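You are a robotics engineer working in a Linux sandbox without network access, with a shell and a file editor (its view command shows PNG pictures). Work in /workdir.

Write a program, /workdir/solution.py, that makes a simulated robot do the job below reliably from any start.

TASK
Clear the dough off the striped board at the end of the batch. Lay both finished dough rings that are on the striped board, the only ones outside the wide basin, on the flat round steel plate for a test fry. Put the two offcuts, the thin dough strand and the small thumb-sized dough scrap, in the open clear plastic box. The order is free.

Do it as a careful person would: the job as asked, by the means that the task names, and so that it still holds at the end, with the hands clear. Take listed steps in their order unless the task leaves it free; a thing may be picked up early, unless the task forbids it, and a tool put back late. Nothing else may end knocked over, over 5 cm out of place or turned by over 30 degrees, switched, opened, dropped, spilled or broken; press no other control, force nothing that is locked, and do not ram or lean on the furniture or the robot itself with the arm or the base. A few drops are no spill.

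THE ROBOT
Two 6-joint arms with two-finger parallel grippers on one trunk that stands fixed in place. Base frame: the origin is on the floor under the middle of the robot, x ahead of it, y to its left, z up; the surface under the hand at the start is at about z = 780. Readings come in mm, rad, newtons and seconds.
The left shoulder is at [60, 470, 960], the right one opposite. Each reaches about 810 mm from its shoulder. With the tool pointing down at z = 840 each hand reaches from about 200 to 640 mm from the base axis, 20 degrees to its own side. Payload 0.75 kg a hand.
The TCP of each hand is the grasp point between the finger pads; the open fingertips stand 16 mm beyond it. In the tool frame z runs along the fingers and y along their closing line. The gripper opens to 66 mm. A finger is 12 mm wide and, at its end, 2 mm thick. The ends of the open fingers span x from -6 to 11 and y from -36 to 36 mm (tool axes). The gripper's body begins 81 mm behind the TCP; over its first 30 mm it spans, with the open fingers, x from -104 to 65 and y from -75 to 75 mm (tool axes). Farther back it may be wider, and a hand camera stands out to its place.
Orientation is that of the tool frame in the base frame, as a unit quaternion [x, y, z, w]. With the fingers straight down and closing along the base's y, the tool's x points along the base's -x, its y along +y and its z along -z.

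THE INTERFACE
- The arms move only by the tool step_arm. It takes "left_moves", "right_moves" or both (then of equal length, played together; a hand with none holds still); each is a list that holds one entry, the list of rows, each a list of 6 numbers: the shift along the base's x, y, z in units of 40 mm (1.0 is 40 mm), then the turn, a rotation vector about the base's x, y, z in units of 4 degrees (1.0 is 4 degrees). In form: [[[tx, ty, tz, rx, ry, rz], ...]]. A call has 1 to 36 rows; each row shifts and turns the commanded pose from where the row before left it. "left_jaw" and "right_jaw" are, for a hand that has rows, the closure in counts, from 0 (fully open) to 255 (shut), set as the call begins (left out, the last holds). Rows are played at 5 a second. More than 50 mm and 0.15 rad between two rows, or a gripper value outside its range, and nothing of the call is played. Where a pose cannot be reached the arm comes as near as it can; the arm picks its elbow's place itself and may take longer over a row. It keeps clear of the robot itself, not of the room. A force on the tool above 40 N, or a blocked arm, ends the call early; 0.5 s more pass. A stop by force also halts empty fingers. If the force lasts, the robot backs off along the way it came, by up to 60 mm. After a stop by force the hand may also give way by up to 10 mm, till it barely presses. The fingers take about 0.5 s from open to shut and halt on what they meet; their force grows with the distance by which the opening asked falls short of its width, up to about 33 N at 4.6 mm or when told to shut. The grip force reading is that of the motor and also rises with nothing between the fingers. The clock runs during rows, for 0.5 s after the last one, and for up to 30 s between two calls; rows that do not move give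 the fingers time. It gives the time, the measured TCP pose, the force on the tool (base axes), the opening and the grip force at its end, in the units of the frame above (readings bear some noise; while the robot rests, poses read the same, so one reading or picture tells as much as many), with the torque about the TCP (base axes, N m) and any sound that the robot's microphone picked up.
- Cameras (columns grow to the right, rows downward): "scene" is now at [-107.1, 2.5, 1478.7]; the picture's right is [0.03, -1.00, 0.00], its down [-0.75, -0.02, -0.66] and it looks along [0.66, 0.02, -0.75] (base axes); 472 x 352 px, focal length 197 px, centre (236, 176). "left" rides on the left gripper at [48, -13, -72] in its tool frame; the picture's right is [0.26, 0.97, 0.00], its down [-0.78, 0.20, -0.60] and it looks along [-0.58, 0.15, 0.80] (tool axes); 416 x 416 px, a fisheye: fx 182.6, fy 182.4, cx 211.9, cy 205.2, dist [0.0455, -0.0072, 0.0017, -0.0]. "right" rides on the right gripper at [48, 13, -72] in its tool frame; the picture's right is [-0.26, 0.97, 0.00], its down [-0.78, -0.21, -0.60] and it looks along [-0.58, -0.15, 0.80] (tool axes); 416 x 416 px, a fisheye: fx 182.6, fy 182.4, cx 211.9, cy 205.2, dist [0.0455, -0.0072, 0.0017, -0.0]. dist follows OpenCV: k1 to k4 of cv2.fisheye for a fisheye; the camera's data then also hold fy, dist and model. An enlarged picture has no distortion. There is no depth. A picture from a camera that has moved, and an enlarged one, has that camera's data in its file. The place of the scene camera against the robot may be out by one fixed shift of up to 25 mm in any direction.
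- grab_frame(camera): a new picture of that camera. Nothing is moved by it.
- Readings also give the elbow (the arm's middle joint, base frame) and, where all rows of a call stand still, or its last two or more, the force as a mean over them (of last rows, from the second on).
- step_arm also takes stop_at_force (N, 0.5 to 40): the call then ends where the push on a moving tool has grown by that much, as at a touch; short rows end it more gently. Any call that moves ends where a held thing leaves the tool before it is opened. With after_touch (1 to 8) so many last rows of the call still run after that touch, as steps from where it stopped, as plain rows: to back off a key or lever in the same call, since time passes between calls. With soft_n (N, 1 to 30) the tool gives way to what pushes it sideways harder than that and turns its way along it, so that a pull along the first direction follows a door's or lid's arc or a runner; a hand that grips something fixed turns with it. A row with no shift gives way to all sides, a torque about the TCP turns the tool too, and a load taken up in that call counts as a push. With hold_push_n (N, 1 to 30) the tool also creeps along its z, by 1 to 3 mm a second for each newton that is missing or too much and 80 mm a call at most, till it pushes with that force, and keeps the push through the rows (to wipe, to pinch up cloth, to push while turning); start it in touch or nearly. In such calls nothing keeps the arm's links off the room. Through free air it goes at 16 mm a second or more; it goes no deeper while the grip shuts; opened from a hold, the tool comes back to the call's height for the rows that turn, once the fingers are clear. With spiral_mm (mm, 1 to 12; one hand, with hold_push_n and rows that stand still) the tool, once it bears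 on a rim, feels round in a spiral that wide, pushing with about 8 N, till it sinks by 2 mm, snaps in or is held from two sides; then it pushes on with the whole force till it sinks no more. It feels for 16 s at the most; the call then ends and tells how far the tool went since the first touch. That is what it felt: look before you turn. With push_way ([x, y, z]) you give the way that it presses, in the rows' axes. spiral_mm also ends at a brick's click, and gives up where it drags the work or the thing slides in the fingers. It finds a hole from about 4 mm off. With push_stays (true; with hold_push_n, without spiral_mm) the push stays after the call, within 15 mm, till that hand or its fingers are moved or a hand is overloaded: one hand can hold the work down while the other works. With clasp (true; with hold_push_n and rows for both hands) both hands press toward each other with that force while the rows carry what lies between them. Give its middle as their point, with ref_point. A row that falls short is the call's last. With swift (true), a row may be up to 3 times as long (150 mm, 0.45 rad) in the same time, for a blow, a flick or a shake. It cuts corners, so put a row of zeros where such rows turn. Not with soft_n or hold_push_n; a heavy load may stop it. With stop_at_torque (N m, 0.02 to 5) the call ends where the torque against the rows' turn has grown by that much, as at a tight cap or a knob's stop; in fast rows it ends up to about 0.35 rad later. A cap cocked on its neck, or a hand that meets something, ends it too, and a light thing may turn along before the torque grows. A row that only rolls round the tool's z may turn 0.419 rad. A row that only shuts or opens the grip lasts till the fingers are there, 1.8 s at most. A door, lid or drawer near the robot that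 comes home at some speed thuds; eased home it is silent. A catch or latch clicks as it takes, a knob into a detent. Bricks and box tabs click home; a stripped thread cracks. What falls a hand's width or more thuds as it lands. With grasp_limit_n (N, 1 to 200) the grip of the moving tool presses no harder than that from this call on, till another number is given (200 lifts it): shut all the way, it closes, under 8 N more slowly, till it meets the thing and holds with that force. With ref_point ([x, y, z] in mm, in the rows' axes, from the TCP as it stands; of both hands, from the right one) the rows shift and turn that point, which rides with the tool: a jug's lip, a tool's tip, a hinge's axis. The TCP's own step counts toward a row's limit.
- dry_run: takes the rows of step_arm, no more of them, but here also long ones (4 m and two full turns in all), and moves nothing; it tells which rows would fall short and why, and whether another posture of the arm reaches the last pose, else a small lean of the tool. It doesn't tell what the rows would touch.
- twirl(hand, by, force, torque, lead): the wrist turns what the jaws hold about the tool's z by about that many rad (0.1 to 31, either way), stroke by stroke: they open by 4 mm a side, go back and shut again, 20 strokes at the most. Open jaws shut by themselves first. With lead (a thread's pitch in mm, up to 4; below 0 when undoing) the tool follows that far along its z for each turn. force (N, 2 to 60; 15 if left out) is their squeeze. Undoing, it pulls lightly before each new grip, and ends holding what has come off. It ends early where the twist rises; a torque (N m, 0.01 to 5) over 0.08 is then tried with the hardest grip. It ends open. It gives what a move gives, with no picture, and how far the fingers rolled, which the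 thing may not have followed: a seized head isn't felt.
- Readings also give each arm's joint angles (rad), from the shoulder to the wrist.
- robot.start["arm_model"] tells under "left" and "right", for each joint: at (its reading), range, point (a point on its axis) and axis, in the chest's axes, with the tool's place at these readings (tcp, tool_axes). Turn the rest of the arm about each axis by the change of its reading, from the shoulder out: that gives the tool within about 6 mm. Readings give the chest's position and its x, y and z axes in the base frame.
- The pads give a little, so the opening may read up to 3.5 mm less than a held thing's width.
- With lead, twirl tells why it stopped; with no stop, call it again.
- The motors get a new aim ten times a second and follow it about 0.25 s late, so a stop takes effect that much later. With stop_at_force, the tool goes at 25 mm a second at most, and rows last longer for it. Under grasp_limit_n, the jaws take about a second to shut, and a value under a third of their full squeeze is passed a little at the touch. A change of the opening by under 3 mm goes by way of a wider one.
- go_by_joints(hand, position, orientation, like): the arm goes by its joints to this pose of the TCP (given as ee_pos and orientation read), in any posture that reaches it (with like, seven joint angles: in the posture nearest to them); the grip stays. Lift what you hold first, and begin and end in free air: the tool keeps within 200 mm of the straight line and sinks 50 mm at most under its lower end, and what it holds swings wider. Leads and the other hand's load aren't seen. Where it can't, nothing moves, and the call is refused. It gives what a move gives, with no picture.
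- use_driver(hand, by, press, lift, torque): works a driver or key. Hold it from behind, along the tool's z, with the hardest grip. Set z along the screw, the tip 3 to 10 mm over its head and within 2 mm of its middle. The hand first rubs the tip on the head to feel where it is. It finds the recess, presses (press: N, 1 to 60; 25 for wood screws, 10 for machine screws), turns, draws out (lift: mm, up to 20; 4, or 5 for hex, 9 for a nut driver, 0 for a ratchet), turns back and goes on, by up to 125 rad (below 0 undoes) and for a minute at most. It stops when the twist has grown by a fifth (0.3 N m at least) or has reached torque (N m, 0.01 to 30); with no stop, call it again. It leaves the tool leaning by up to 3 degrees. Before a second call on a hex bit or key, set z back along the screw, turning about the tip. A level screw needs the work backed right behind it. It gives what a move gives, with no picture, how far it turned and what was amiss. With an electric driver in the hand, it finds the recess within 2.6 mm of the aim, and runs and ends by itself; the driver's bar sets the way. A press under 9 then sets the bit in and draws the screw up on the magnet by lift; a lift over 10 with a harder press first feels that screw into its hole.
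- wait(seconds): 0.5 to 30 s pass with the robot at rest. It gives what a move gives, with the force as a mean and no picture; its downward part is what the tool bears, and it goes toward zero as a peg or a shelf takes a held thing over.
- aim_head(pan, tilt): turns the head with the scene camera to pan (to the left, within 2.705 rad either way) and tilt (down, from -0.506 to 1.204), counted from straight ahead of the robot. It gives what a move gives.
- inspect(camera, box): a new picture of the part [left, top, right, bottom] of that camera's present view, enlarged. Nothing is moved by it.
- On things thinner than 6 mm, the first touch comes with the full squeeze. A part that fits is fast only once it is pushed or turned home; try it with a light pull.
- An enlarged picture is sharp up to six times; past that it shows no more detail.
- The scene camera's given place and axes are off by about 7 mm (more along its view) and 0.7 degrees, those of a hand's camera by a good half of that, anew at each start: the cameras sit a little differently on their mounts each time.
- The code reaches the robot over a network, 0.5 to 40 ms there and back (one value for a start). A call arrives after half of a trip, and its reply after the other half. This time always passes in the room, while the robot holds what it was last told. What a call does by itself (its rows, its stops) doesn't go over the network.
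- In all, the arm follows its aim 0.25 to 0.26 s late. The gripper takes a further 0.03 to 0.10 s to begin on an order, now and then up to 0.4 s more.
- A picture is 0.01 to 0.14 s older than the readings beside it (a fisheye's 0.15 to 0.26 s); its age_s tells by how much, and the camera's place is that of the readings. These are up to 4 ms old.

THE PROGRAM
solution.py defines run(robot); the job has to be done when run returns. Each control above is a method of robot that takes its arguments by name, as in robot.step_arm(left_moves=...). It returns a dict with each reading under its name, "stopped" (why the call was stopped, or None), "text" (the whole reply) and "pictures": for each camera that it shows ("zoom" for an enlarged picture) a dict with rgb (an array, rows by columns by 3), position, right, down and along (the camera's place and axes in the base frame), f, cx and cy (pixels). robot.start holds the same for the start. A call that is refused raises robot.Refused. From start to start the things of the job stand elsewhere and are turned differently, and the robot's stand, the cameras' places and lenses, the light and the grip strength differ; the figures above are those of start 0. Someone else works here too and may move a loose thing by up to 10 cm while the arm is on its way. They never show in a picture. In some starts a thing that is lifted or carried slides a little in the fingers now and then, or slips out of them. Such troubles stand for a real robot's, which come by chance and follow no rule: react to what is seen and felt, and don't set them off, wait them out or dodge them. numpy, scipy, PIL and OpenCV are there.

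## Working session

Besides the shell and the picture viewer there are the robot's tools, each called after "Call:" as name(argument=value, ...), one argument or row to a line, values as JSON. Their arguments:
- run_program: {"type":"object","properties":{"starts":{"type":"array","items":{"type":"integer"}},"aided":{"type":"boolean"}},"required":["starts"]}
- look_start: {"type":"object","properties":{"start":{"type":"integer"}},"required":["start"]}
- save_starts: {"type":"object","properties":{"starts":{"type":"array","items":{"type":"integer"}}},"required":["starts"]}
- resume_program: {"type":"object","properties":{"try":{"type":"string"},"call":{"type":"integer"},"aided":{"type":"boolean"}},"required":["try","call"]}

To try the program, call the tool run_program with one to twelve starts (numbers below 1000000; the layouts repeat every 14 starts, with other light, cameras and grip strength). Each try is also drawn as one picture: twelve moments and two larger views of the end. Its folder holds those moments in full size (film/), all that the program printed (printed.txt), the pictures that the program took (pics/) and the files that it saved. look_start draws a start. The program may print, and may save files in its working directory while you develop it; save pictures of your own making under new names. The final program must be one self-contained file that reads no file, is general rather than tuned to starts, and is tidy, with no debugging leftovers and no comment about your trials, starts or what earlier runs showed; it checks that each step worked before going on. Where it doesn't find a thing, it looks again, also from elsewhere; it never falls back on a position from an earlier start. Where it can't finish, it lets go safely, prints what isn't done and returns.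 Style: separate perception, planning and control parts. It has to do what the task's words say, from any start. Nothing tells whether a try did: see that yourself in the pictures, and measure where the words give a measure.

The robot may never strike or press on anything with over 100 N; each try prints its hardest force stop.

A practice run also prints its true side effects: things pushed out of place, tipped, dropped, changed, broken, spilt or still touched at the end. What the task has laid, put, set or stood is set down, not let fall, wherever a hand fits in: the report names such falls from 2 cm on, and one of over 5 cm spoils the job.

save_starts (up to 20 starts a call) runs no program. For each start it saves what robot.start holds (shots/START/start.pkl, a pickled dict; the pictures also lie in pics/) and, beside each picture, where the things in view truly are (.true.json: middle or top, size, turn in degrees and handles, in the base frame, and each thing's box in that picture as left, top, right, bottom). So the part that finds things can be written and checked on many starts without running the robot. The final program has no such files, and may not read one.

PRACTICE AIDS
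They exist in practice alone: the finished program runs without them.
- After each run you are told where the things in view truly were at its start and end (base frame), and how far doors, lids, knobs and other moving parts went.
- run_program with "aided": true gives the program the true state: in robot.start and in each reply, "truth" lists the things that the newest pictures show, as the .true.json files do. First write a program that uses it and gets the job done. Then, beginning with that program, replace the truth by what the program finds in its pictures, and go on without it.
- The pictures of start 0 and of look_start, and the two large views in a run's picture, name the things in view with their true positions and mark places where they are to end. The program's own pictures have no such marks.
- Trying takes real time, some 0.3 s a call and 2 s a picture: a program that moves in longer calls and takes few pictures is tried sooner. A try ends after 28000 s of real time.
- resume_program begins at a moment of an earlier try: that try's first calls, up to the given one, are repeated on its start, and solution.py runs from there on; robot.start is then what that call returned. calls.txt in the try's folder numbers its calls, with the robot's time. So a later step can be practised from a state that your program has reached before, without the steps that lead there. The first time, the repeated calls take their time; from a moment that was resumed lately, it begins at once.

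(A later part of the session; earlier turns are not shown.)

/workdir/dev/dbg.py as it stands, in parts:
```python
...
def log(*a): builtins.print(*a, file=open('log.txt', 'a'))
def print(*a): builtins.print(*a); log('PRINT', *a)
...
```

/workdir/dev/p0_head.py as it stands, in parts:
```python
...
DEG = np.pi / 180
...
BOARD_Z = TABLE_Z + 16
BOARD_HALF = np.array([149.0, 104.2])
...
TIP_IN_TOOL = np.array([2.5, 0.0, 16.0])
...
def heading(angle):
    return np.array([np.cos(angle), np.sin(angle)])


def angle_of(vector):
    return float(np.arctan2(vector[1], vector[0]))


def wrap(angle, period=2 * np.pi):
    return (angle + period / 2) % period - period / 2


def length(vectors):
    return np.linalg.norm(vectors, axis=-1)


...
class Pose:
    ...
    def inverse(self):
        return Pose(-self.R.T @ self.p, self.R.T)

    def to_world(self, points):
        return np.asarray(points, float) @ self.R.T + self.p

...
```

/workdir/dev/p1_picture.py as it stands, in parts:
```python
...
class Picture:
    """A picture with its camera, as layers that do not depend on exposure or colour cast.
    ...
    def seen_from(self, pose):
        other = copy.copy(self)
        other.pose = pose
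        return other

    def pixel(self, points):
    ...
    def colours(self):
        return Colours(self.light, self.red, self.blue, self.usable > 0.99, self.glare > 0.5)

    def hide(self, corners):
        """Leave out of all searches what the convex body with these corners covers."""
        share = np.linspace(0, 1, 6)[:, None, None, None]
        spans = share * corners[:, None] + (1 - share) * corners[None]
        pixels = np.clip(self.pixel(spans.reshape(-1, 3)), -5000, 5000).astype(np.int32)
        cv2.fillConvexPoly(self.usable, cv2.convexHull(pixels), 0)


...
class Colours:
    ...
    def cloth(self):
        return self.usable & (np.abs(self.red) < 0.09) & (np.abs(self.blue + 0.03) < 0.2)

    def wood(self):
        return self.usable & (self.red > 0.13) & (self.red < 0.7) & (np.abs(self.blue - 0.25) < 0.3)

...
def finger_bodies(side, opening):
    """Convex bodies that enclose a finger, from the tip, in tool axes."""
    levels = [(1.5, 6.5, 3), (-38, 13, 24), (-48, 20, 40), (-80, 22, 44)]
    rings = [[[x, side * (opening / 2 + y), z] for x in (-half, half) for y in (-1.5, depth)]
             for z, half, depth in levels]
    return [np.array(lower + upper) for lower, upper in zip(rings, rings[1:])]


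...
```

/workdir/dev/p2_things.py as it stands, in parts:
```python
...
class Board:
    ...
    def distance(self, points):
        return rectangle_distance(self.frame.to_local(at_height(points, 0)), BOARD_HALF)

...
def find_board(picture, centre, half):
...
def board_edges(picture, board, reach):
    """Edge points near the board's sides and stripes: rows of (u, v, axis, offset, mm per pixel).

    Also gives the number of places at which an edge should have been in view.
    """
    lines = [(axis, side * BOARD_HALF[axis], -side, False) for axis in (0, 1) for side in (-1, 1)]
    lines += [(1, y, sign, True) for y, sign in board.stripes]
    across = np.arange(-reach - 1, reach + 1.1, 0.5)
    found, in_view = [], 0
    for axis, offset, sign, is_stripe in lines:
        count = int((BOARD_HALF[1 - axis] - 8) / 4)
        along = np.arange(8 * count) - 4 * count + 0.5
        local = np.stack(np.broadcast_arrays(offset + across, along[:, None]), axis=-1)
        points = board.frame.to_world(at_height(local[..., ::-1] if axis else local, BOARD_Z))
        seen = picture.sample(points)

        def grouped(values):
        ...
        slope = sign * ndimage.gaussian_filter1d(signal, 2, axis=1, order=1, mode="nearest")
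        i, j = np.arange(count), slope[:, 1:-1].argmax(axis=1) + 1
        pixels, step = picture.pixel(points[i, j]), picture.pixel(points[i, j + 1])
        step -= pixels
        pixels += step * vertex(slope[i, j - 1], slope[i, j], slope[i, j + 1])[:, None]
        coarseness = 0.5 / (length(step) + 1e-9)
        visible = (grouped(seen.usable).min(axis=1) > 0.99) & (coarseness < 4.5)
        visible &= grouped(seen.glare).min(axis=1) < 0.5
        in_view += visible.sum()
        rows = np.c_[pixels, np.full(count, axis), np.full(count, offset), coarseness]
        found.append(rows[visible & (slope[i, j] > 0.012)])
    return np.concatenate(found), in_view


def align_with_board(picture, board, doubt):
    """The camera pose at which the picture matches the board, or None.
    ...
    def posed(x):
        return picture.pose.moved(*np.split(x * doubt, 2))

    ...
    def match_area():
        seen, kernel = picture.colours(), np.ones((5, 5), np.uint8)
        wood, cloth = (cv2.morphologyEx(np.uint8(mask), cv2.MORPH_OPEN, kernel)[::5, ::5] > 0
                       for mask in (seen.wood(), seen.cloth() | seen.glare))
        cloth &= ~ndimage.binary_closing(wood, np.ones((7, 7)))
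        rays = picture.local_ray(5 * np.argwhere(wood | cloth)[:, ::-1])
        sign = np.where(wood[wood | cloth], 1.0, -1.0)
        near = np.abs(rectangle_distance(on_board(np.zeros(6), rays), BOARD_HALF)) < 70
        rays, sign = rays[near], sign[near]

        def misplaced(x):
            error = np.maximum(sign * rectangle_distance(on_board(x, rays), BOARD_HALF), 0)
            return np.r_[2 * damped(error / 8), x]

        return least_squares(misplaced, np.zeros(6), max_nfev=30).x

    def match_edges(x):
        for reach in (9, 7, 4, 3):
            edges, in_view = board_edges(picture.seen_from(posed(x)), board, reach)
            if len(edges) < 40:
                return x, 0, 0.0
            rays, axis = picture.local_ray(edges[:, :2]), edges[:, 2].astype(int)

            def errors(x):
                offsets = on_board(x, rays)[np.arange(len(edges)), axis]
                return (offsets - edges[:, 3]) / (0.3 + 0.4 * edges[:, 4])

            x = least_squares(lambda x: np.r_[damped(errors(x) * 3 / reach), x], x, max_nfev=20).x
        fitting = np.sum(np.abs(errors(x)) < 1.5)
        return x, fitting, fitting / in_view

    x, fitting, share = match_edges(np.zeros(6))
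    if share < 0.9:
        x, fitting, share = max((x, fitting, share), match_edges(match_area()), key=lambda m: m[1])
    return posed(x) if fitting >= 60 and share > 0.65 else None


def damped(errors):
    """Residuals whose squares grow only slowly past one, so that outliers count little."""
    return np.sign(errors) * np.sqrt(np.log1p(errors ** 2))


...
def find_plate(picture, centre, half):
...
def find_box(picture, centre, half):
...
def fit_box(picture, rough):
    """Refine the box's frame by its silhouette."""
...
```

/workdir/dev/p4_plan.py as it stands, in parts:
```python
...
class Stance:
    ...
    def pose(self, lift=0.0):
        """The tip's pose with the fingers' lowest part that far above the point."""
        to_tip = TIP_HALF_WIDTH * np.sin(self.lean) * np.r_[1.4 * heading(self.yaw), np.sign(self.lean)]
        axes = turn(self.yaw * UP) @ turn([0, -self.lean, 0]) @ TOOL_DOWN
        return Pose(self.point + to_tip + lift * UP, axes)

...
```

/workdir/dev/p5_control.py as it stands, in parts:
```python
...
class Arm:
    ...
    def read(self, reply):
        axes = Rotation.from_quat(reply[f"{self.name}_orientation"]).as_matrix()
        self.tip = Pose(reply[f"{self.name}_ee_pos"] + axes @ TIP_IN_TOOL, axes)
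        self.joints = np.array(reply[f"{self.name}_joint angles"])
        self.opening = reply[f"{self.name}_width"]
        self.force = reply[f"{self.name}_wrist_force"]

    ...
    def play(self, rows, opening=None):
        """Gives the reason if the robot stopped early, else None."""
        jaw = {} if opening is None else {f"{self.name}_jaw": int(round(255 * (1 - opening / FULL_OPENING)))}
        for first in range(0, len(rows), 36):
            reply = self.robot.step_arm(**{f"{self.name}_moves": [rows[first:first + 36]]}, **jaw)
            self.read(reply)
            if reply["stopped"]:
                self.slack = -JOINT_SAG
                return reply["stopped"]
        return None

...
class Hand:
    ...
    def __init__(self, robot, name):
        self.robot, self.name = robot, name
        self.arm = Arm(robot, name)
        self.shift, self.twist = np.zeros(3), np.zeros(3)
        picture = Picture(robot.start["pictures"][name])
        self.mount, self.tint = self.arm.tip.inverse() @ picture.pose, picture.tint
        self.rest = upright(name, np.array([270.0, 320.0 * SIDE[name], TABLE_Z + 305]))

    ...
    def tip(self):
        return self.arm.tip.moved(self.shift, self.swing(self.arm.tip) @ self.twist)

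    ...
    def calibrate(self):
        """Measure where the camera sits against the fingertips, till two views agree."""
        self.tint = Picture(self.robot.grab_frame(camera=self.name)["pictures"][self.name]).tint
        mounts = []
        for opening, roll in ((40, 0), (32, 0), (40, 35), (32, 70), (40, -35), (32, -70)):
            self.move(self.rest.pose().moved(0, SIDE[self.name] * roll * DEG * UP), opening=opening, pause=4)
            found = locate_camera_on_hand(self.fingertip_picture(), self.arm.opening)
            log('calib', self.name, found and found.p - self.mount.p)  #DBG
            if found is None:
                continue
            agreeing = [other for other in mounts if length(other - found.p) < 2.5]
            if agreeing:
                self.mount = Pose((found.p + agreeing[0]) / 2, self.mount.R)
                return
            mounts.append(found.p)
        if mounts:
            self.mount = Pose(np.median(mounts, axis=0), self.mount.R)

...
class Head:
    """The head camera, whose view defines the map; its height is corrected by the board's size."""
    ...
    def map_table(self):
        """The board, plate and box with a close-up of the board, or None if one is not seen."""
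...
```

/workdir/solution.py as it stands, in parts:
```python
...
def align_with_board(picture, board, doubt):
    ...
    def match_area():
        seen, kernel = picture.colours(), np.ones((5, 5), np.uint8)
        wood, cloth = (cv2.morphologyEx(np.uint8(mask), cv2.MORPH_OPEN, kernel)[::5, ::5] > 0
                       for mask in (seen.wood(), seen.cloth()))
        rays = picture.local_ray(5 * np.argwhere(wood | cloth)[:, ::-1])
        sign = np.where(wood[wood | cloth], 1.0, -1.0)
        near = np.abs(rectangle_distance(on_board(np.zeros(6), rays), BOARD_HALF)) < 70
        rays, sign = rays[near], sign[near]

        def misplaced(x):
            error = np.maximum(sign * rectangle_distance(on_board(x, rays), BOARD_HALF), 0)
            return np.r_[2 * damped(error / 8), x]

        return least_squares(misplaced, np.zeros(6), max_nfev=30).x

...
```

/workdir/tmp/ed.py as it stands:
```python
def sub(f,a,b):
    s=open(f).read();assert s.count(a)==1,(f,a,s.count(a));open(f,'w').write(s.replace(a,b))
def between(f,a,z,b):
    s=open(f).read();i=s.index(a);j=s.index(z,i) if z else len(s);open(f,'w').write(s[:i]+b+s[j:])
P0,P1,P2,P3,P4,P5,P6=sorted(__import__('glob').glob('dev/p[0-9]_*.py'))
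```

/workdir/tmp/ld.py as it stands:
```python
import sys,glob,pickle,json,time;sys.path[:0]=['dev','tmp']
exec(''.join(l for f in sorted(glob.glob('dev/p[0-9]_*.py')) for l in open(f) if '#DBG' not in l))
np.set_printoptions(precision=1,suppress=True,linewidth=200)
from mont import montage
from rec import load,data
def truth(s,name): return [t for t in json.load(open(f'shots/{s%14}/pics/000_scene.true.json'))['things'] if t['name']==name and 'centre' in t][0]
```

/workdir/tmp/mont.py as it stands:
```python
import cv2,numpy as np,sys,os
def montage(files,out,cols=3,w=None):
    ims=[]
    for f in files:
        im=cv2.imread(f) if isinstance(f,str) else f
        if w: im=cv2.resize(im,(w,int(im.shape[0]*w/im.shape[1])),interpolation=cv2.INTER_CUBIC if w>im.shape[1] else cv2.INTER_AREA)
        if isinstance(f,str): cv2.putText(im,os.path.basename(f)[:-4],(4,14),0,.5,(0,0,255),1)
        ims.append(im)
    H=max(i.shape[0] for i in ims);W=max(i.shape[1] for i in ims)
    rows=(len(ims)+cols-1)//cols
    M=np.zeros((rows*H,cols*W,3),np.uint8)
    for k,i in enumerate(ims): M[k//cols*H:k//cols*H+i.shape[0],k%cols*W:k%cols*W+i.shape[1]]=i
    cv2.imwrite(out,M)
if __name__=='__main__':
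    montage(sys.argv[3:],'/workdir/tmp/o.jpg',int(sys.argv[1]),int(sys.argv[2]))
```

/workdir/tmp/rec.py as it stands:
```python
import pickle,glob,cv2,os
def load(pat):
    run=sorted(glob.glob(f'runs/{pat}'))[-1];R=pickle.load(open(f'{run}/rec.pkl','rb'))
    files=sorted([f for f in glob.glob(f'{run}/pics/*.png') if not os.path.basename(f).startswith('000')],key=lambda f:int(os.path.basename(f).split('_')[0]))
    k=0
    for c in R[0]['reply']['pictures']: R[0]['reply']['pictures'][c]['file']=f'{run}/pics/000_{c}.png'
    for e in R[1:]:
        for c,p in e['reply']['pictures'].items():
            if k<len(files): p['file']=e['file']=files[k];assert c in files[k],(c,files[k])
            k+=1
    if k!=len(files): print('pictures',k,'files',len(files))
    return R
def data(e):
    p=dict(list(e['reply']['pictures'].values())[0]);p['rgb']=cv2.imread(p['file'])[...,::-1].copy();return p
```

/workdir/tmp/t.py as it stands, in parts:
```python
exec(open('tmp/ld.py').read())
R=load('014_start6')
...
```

View /workdir/tmp/o.jpg

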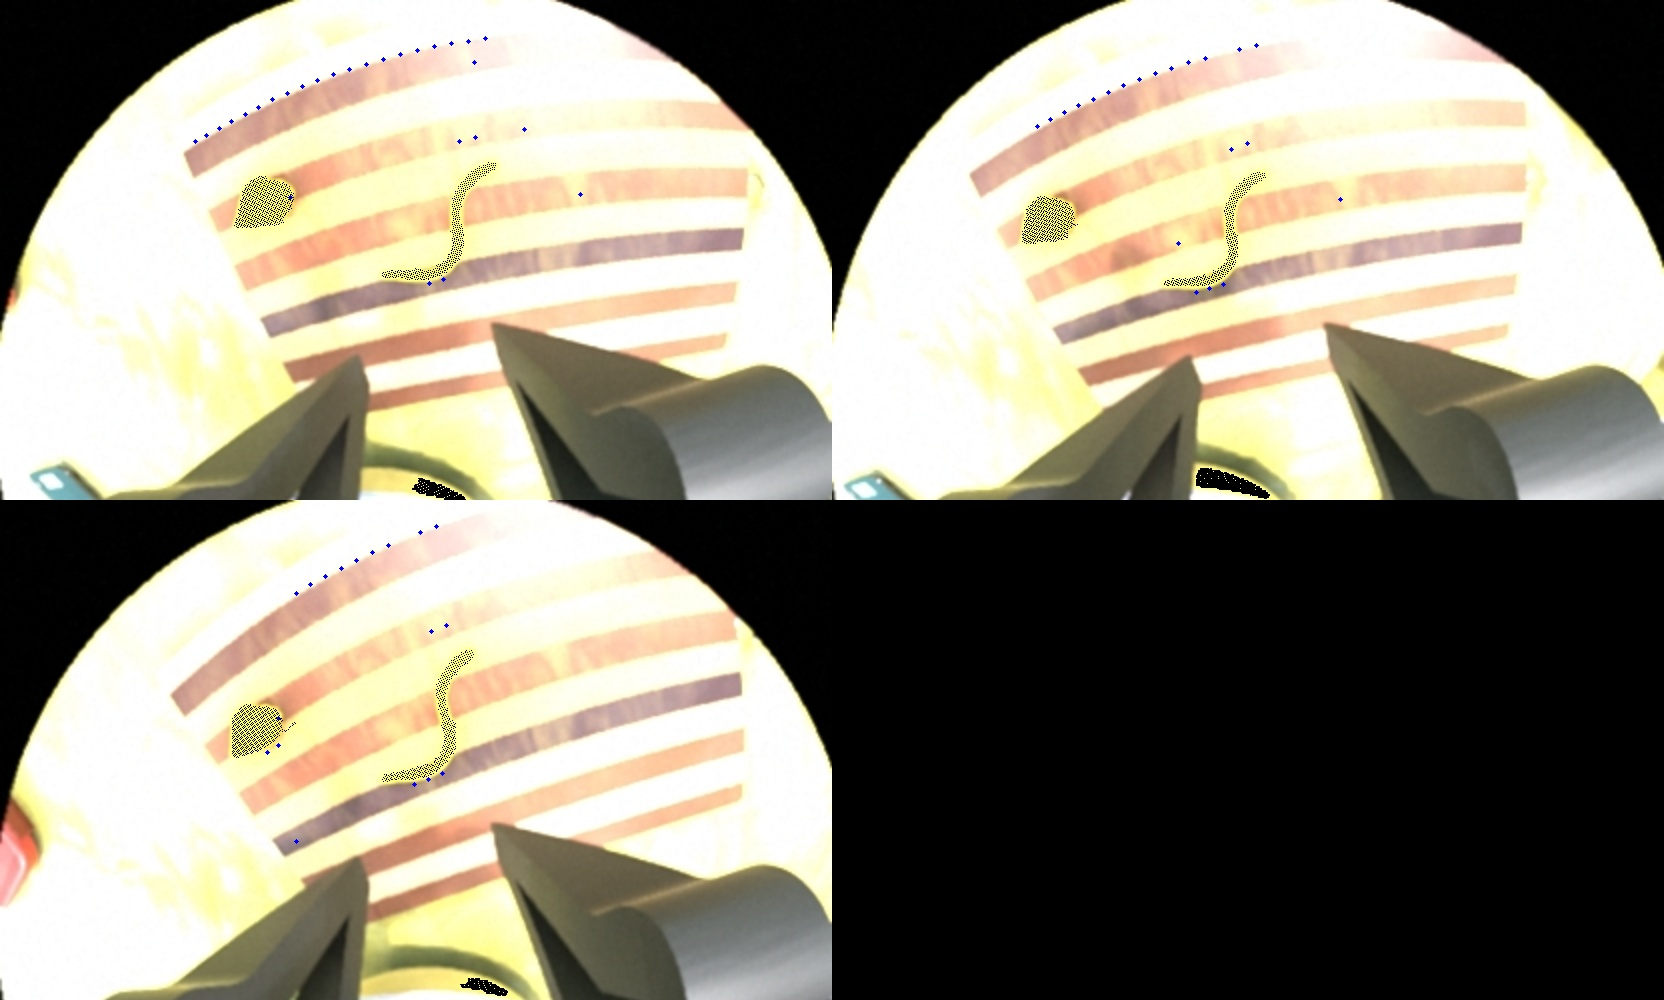

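```bash
cd /workdir && cat > tmp/e.py <<'E'
exec(open('tmp/ed.py').read())
sub(P2,'''        return x, fitting, fitting / in_view
''','''        print('   match',x*doubt/[1,1,1,DEG,DEG,DEG],fitting,len(edges),in_view)  #TMP
        return x, fitting, fitting / in_view
''')
sub(P2,'''    def match_edges(x):
''','''    def match_edges(x):
        print('   from',x*doubt/[1,1,1,DEG,DEG,DEG])  #TMP
''')
E
python tmp/e.py; python tmp/t.py
```

```text
   from [0. 0. 0. 0. 0. 0.]
   match [ 12.7 -19.2 -16.   -0.    0.2   1.7] 118 118 118
   from [0. 0. 0. 0. 0. 0.]
   match [ -2.2 -22.5  -0.1  -0.    0.2   2.1] 116 118 118
Tint(red=np.float32(0.019149065), blue=np.float32(-0.39601517), excess=np.float64(0.3583431373168642))
   from [0. 0. 0. 0. 0. 0.]
   match [36.4 17.1 15.8 -4.9  7.5 -0.7] 161 239 286
   from [-98.6  -4.8  -9.1  -6.9 -17.7  19.8]
   match [-88.6   8.6 -12.1  -9.6 -14.7  18.3] 30 79 213
101 None
28 198
strand board 513 [489.2 -83.5 798. ]
scrap board 703 [ 444.7 -165.8  804.5]
scrap cloth 756 [ 689.8 -134.8  788.5]
   from [0. 0. 0. 0. 0. 0.]
   match [40.3 11.2 22.1 -3.3  8.8 -0.3] 165 243 299
   from [-120.1  -17.2   -4.3   -5.5  -20.    25.7]
   match [-94.7   1.5   7.7  -7.3 -13.2  23.4] 36 82 249
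103 None
21 187
strand board 498 [488.7 -84.1 798. ]
scrap board 672 [ 444.8 -165.8  804.5]
scrap cloth 1527 [ 690.5 -140.1  788.5]
   from [0. 0. 0. 0. 0. 0.]
   match [37.1  9.1 18.  -3.   8.  -0.3] 189 255 305
   from [-108.1 -104.2  -62.3    9.1  -27.4   18.3]
   match [-83.1  18.1  -4.9  -8.1 -11.1   8.6] 38 103 238
111 None
18 178
strand board 535 [489.7 -83.  798. ]
scrap board 692 [ 445.6 -165.2  804.5]
scrap cloth 558 [ 699.3 -126.4  788.5]
```

```bash
cd /workdir && cat >> tmp/t.py <<'E'
c=p.colours();im=d['rgb'][...,::-1].copy();m=im//3
m[c.cloth()|c.glare]=(0,200,0);m[c.wood()]=(0,0,255)
m2=cv2.resize(im,None,fx=2,fy=2)
for y,s in table.board.stripes+[(BOARD_HALF[1],0),(-BOARD_HALF[1],0)]:
    q=p.pixel(table.board.frame.to_world([[x,y,BOARD_Z] for x in np.linspace(-149,149,30)]));cv2.polylines(m2,[np.int32(q*2)],False,(255,0,0) if s>0 else (0,100,0))
montage([m,m2],'tmp/o.jpg',2,700);print(np.array(table.board.stripes).T)
E
python tmp/t.py | tail -2
```

```text
[[-92.1 -72.7 -54.7 -36.3 -19.9  -3.2  15.7  34.9  51.3  69.7  87.6]
 [  1.   -1.    1.   -1.    1.   -1.    1.   -1.    1.   -1.    1. ]]
```

View /workdir/tmp/o.jpg

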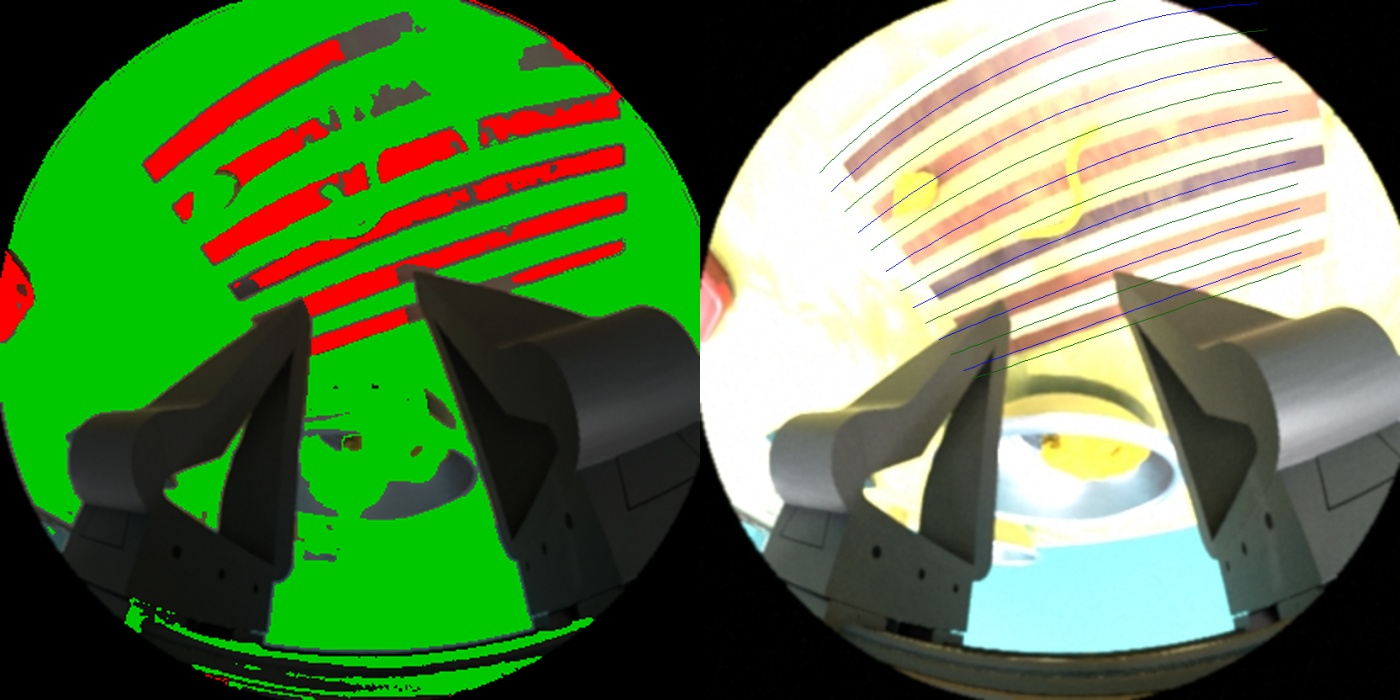

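```bash
cd /workdir && cat > tmp/e.py <<'E'
exec(open('tmp/ed.py').read())
sub(P2,'''seen.cloth() | seen.glare))
        cloth &= ~ndimage.binary_closing(wood, np.ones((7, 7)))
''','''seen.cloth()))
''')
between(P2,'    x, fitting, share = match_edges(np.zeros(6))','def damped','''    def guesses():
        yield np.zeros(6)
        yield match_area()
        for angle in np.arange(8) * 45 * DEG:
            yield np.r_[1.2 * heading(angle), np.zeros(4)]

    best = (None, 0, 0.0)
    for guess in guesses():
        best = x, fitting, share = max(best, match_edges(guess), key=lambda match: match[1] * match[2])
        if share > 0.88:
            break
    return posed(x) if fitting >= 60 and share > 0.65 else None


''')
sub(P2,"        print('   from',x*doubt/[1,1,1,DEG,DEG,DEG])  #TMP\n","")
E
python tmp/e.py; time python tmp/t.py
```

```text
   match [ 12.7 -19.2 -16.   -0.    0.2   1.7] 118 118 118
   match [ -2.2 -22.5  -0.1  -0.    0.2   2.1] 116 118 118
Tint(red=np.float32(0.019149065), blue=np.float32(-0.39601517), excess=np.float64(0.3583431373168642))
   match [36.4 17.1 15.8 -4.9  7.5 -0.7] 161 239 286
   match [ 8.8 -0.  -3.  -1.8 -1.1 -0.2] 242 279 288
   match [ 8.8 -0.  -3.  -1.8 -1.1 -0.2] 242 279 288
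   match [36.7 17.  16.  -4.8  7.6 -0.6] 162 237 285
   match [-22.8   0.1   1.   -1.8   0.2   0. ] 133 235 270
   match [-22.9   0.1   1.   -1.8   0.2   0. ] 133 235 270
   match [-28.3 -14.8  -3.7  -1.8  -1.6  -0.1] 139 254 281
   match [34.1 16.7 14.2 -5.6  6.8 -0.9] 162 238 285
   match [  7.7 -12.9  -3.5  -2.1  -1.4  -0.3] 264 300 301
101 (array([  7.7, -12.9,  -3.5]), array([-2.1, -1.4, -0.3]))
300 301
strand board 507 [ 501.4 -103.7  798. ]
scrap board 711 [ 456.7 -185.3  804.5]
   match [40.3 11.2 22.1 -3.3  8.8 -0.3] 165 243 299
   match [  7.5 -11.3  -3.2  -2.1  -1.4  -0.2] 269 319 319
   match [  7.5 -11.3  -3.2  -2.1  -1.4  -0.2] 270 319 319
   match [40.1 11.1 22.2 -3.3  8.7 -0.3] 164 243 300
   match [-23.2   0.1   3.6  -2.    0.4   0.2] 149 248 279
   match [-23.1   0.1   3.6  -2.    0.4   0.2] 149 248 279
   match [-29.9 -14.4  -3.1  -1.7  -1.9   0. ] 139 269 296
   match [39.3  9.2 21.4 -3.7  8.5 -0.4] 157 245 302
   match [  7.  -11.1  -3.5  -2.3  -1.6  -0.3] 267 319 320
103 (array([  7.5, -11.3,  -3.2]), array([-2.1, -1.4, -0.2]))
318 319
strand board 495 [ 500.9 -102.9  798. ]
scrap board 693 [ 456.4 -184.5  804.5]
   match [37.1  9.1 18.  -3.   8.  -0.3] 189 255 305
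   match [ 8.8 -0.  -2.5 -1.7 -0.8 -0.2] 263 301 309
   match [ 8.8 -0.  -2.5 -1.7 -0.8 -0.2] 264 301 309
   match [37.3  6.1 18.  -2.9  8.1 -0.3] 192 255 305
   match [-29.1 -14.3  -3.6  -2.   -1.6  -0.1] 154 279 308
   match [-21.2   0.1   2.5  -1.6   1.    0.2] 142 262 300
   match [-30.5 -45.4 -20.8   2.5  -4.4   2.6] 105 215 268
   match [37.2  9.  18.  -2.9  8.  -0.3] 191 255 305
   match [  8.3 -13.7  -3.   -2.   -1.   -0.2] 281 322 323
111 (array([  8.3, -13.7,  -3. ]), array([-2. , -1. , -0.2]))
322 323
strand board 528 [ 501.  -103.6  798. ]
scrap board 706 [ 456.6 -185.2  804.5]
[[-92.1 -72.7 -54.7 -36.3 -19.9  -3.2  15.7  34.9  51.3  69.7  87.6]
 [  1.   -1.    1.   -1.    1.   -1.    1.   -1.    1.   -1.    1. ]]
real	0m6.910s
user	0m7.682s
sys	0m0.152s
```

```bash
cd /workdir && cat > tmp/e.py <<'E'
exec(open('tmp/ed.py').read())
sub(P2,"    Also gives the number of places at which an edge should have been in view.","    Also gives, for each axis, the number of places at which an edge should have been in view.")
sub(P2,"found, in_view = [], 0","found, in_view = [], np.zeros(2)")
sub(P2,"in_view += visible.sum()","in_view[axis] += visible.sum()")
between(P2,"        fitting = np.sum(np.abs(errors(x)) < 1.5)","\n    def guesses",'''        fitting = np.bincount(axis[np.abs(errors(x)) < 1.5], minlength=2)
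        return x, fitting.sum(), np.mean((fitting + 4) / (in_view + 4))
''')
sub(P2,"key=lambda match: match[1] * match[2])","key=lambda match: match[2])")
sub(P2,"    return posed(x) if fitting >= 60 and share > 0.65 else None","    log('  share %.2f' % share, fitting)  #DBG\n    return posed(x) if fitting >= 60 and share > 0.75 else None")
sub(P2,"if share > 0.88:","if share > 0.9:")
E
python tmp/e.py; sed -i "s/ if '#DBG' not in l))/ if '#DBG' not in l or 'share %' in l or 'held area' in l));LOG=[];log=lambda *a:LOG.append(a)/" tmp/ld.py
cat > tmp/reg.py <<'E'
exec(open('tmp/ld.py').read())
for run in sys.argv[1:]:
  R=load(run)
  class Fake:
    start=R[0]['reply']
    def grab_frame(s,camera): return {'pictures':{camera:data(R[s.ids.pop(0)])}}
    def inspect(s,camera,box): return {'pictures':{'zoom':data(R[s.ids.pop(0)])}}
  f=Fake();h=Head(f);tint={};table=None;out=[]
  for i,en in enumerate(R):
    if en['name']!='grab_frame': continue
    c=en['kw']['camera']
    if c=='scene':
        if R[i+1]['name']=='inspect' and R[i+1]['kw']['camera']=='scene': f.ids=[i,i+1];table,_=h.map_table();out.append('|'+LOG[-1][0][-4:]+':')
        continue
    d=data(en);p=Picture(d,tint.get(c));tint[c]=p.tint
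    if not table: continue
    e=[x for x in R[:i] if x['name']=='step_arm'][-1]['reply'];A=Rotation.from_quat(e[c+'_orientation']).as_matrix();tip=Pose(e[c+'_ee_pos']+A@TIP_IN_TOOL,A)
    if table.board.distance(tip.p)>25: continue
    q=p.seen_from(tip.inverse()@p.pose)
    for side in (-1,1):
        for b in finger_bodies(side,e[c+'_width']): q.hide(b)
    cam=align_with_board(p,table.board,np.array([15,15,10,4*DEG,4*DEG,4*DEG]))
    out.append(LOG[-1][0][-4:]+(str((cam.p-p.pose.p).round().astype(int).tolist()).replace(' ','') if cam else 'NONE'))
  print(run,*out)
E
python tmp/reg.py 014_start2 014_start3 014_start4 & python tmp/reg.py 014_start5 014_start6 014_start11; wait
```

```text
014_start2 |1.00: 0.91[-5,-15,0] 0.91[-5,-14,0] 0.95[-4,-14,2] 0.93[-5,-14,-1] |1.00: 0.91[-2,-14,2] 0.94[-2,-14,3] 0.87[-3,-13,1] 0.91[-3,-13,0] |1.00: 0.87[-7,-12,3] 0.91[-7,-11,3] 0.89[-7,-11,2] 0.90[-7,-11,2] |1.00: 0.91[-8,-10,5] 0.88[-9,-10,3] 0.93[-9,-9,3] 0.91[-9,-10,3] |1.00:
014_start3 |1.00: 0.91[10,-23,-7] 0.97[9,-22,-8] 0.97[9,-22,-9] 0.97[8,-22,-8] |1.00: 0.98[8,-20,-6] 0.90[7,-19,-8] 0.89[7,-20,-6] 0.88[7,-20,-9] |1.00: 0.90[6,-14,5] 0.95[6,-13,5] 0.94[6,-13,4] 0.95[7,-14,5] |1.00: 0.98[3,-16,6] 0.96[2,-16,4] 0.93[2,-15,4] 0.95[2,-15,5] |1.00:
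014_start4 |0.99: 0.95[19,4,-3] 0.95[18,4,-3] 0.98[18,4,-3] 0.97[18,4,-3] |0.99: 0.99[21,6,0] 0.93[20,6,0] 0.91[20,6,-1] 0.93[19,6,-2] |0.99: 0.94[26,-2,0] 0.90[27,-1,-1] 0.92[27,-1,0] 0.91[27,-1,0] |0.99: 0.97[26,0,1] 0.94[26,0,0] 0.95[26,1,-1] 0.95[26,1,-1] |0.99:
014_start5 |0.89: 0.96[-12,23,-1] 0.95[-13,23,-1] 0.93[-13,22,-2] 0.93[-13,22,-1] |0.90: 0.91[-13,24,0] 0.93[-13,23,0] 0.93[-13,23,0] 0.94[-13,23,0] 0.93[-13,22,0] |0.92: 0.81[-9,15,6] 0.78[22,13,3] 0.78[-10,13,4] 0.84[-10,13,4] |0.92: 0.89[-13,15,2] 0.92[-13,16,3] 0.91[-14,16,3] 0.91[-14,16,3] |0.92:
014_start6 |1.00: 0.91[10,-11,3] 0.91[9,-13,2] 0.91[9,-13,3] 0.93[9,-13,3] |1.00: 0.98[11,-12,8] 0.97[9,-13,6] 0.98[8,-13,5] 0.97[8,-13,4] |0.98: 0.91[8,-13,-4] 0.92[8,-11,-3] |0.97: 0.88[8,-14,-3] 0.87[8,-12,-3] |0.97: 0.90[7,-12,-4] 0.91[7,-11,-4] |0.98: 0.89[6,-12,-3] 0.91[6,-12,-4] |0.97: 0.78[6,-13,-3] 0.92[7,-12,-4]
014_start11 |0.91: 0.82[2,18,0] 0.96[2,17,-2] 0.98[1,17,-3] 0.98[2,17,-3] |0.93: 0.97[1,19,2] 0.94[-1,18,0] 0.93[-1,18,-1] 0.86[-1,18,0] |0.94: 0.84[5,5,4] 0.95[6,6,3] 0.92[6,6,4] 0.91[6,6,4] 0.94[6,6,3] 0.94[6,6,3] |0.92: 0.99[7,7,6] 0.99[5,7,6] 0.96[4,7,6] 0.96[4,7,5] |0.93:
```

```bash
cd /workdir && cat > tmp/e.py <<'E'
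exec(open('tmp/ed.py').read())
sub(P2,"key=lambda match: match[2])","key=lambda match: match[1] * match[2])")
sub(P2,"fitting >= 60 and share > 0.75 else","fitting >= 60 and share > 0.7 else")
E
python tmp/e.py
python tmp/reg.py 014_start2 014_start6 & python tmp/reg.py 014_start5 014_start11; wait
```

```text
014_start5 |0.89: 0.96[-12,23,-1] 0.95[-13,23,-1] 0.93[-13,22,-2] 0.93[-13,22,-1] |0.90: 0.91[-13,24,0] 0.93[-13,23,0] 0.93[-13,23,0] 0.94[-13,23,0] 0.93[-13,22,0] |0.92: 0.81[-9,15,6] 0.76[-10,14,4] 0.78[-10,13,4] 0.84[-10,13,4] |0.92: 0.89[-13,15,2] 0.92[-13,16,3] 0.91[-14,16,3] 0.91[-14,16,3] |0.92:
014_start11 |0.91: 0.82[2,18,0] 0.96[2,17,-2] 0.98[1,17,-3] 0.98[2,17,-3] |0.93: 0.97[1,19,2] 0.94[-1,18,0] 0.93[-1,18,-1] 0.86[-1,18,0] |0.94: 0.84[5,5,4] 0.95[6,6,3] 0.92[6,6,4] 0.91[6,6,4] 0.94[6,6,3] 0.94[6,6,3] |0.92: 0.99[7,7,6] 0.99[5,7,6] 0.96[4,7,6] 0.96[4,7,5] |0.93:
014_start2 |1.00: 0.91[-5,-15,0] 0.91[-5,-14,0] 0.95[-4,-14,2] 0.93[-5,-14,-1] |1.00: 0.91[-2,-14,2] 0.94[-2,-14,3] 0.87[-3,-13,1] 0.91[-3,-13,0] |1.00: 0.87[-7,-12,3] 0.91[-7,-11,3] 0.89[-7,-11,2] 0.90[-7,-11,2] |1.00: 0.91[-8,-10,5] 0.88[-9,-10,3] 0.93[-9,-9,3] 0.91[-9,-10,3] |1.00:
014_start6 |1.00: 0.91[10,-11,3] 0.91[9,-13,2] 0.91[9,-13,3] 0.93[9,-13,3] |1.00: 0.98[11,-12,8] 0.97[9,-13,6] 0.98[8,-13,5] 0.97[8,-13,4] |0.98: 0.91[8,-13,-4] 0.92[8,-11,-3] |0.97: 0.88[8,-14,-3] 0.87[8,-12,-3] |0.97: 0.90[7,-12,-4] 0.91[7,-11,-4] |0.98: 0.89[6,-12,-3] 0.91[6,-12,-4] |0.97: 0.78[6,-13,-3] 0.92[7,-12,-4]
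```

```bash
cd /workdir && cat > tmp/fin.py <<'E'
exec(open('tmp/ld.py').read())
import os
S=sorted(int(s) for s in os.listdir('shots'))[int(sys.argv[1])::2]
for s in S:
    st=pickle.load(open(f'shots/{s}/start.pkl','rb'));p=Picture(st['pictures']['scene']);ev=([420,0],[400,700])
    T={t['name']:t for t in json.load(open(f'shots/{s}/pics/000_scene.true.json'))['things'] if 'centre' in t}
    b,pl,bx=find_board(p,*ev),find_plate(p,*ev),find_box(p,*ev);bx=bx and fit_box(p,bx)
    e=[f.p[:2]-T[n]['centre'][:2] if f and n in T else np.full(2,np.nan) for f,n in ((b and b.frame,'striped board'),(pl,'steel plate'),(bx,'food box'))]
    c=np.array(T['food box']['corners']) if 'corners' in T['food box'] else None
    dy=0
    if bx and c is not None:
        d=max((c[1]-c[0],c[2]-c[1]),key=length);dy=wrap(bx.yaw-angle_of(d),np.pi)/DEG
    if not (length(e[0]-e[1])<14 and length(e[2]-e[1])<14 and abs(dy)<6): print(s,*e,round(dy),p.tint.excess)
E
python tmp/fin.py 0 & python tmp/fin.py 1; wait
```

```text
11 [14.4  8.7] [ 6.8 20.6] [ 9.8 14.8] 0 0.0
21 [ 9.2 -5.1] [-0.7  6. ] [ 6.6 -9.7] 0 0.0
23 [ 29.4 -12.7] [21.3  0. ] [ 22.  -11.3] 0 0.0
25 [ 24.6 -15.9] [21.2  1.2] [22.3 -4.3] 0 0.0
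225 [11.7  2.2] [ 2.4 13.5] [10.1 -0.2] 0 0.0
26 [47.8  2.5] [32.5 17.5] [38.9 -1.2] 0 0.0
62 [ 39.9 -14.8] [23.9 -6.1] [ 32.6 -16.1] 0 0.0
206 [14.5 -4.9] [5.3 9. ] [9.  1.1] 0 0.0
218 [ 12.3 -22.1] [ 5.5 -9.7] [ 10.7 -18.9] 0 0.0
236 [19.7 10. ] [ 3.5 23. ] [18.   5.8] 0 0.0
276 [ 31.2 -12.6] [16.  -4.5] [ 24.4 -11.9] 0 0.0
```

```bash
cd /workdir && cat > tmp/t.py <<'E'
exec(open('tmp/ld.py').read())
ims=[]
for run in ('014_start2','014_start3','014_start4','014_start5','014_start11'):
    R=load(run);sets=[i for i,e in enumerate(R) if e['tag']=='set']
    for k,n in ((2,(0,1,2,4)),(3,(1,4))):
        idx=[i for i in range(sets[k],len(R)) if R[i]['tag']]
        for j in n:
            if j<len(idx):
                im=cv2.imread(R[idx[j]]['file']);cv2.putText(im,f"{idx[j]} {R[idx[j]]['tag']}",(4,28),0,1,(0,0,255),2)
            ims.append(im)
montage(ims,'tmp/o.jpg',6,260)
E
python tmp/t.py
```

```text
(no output)
```

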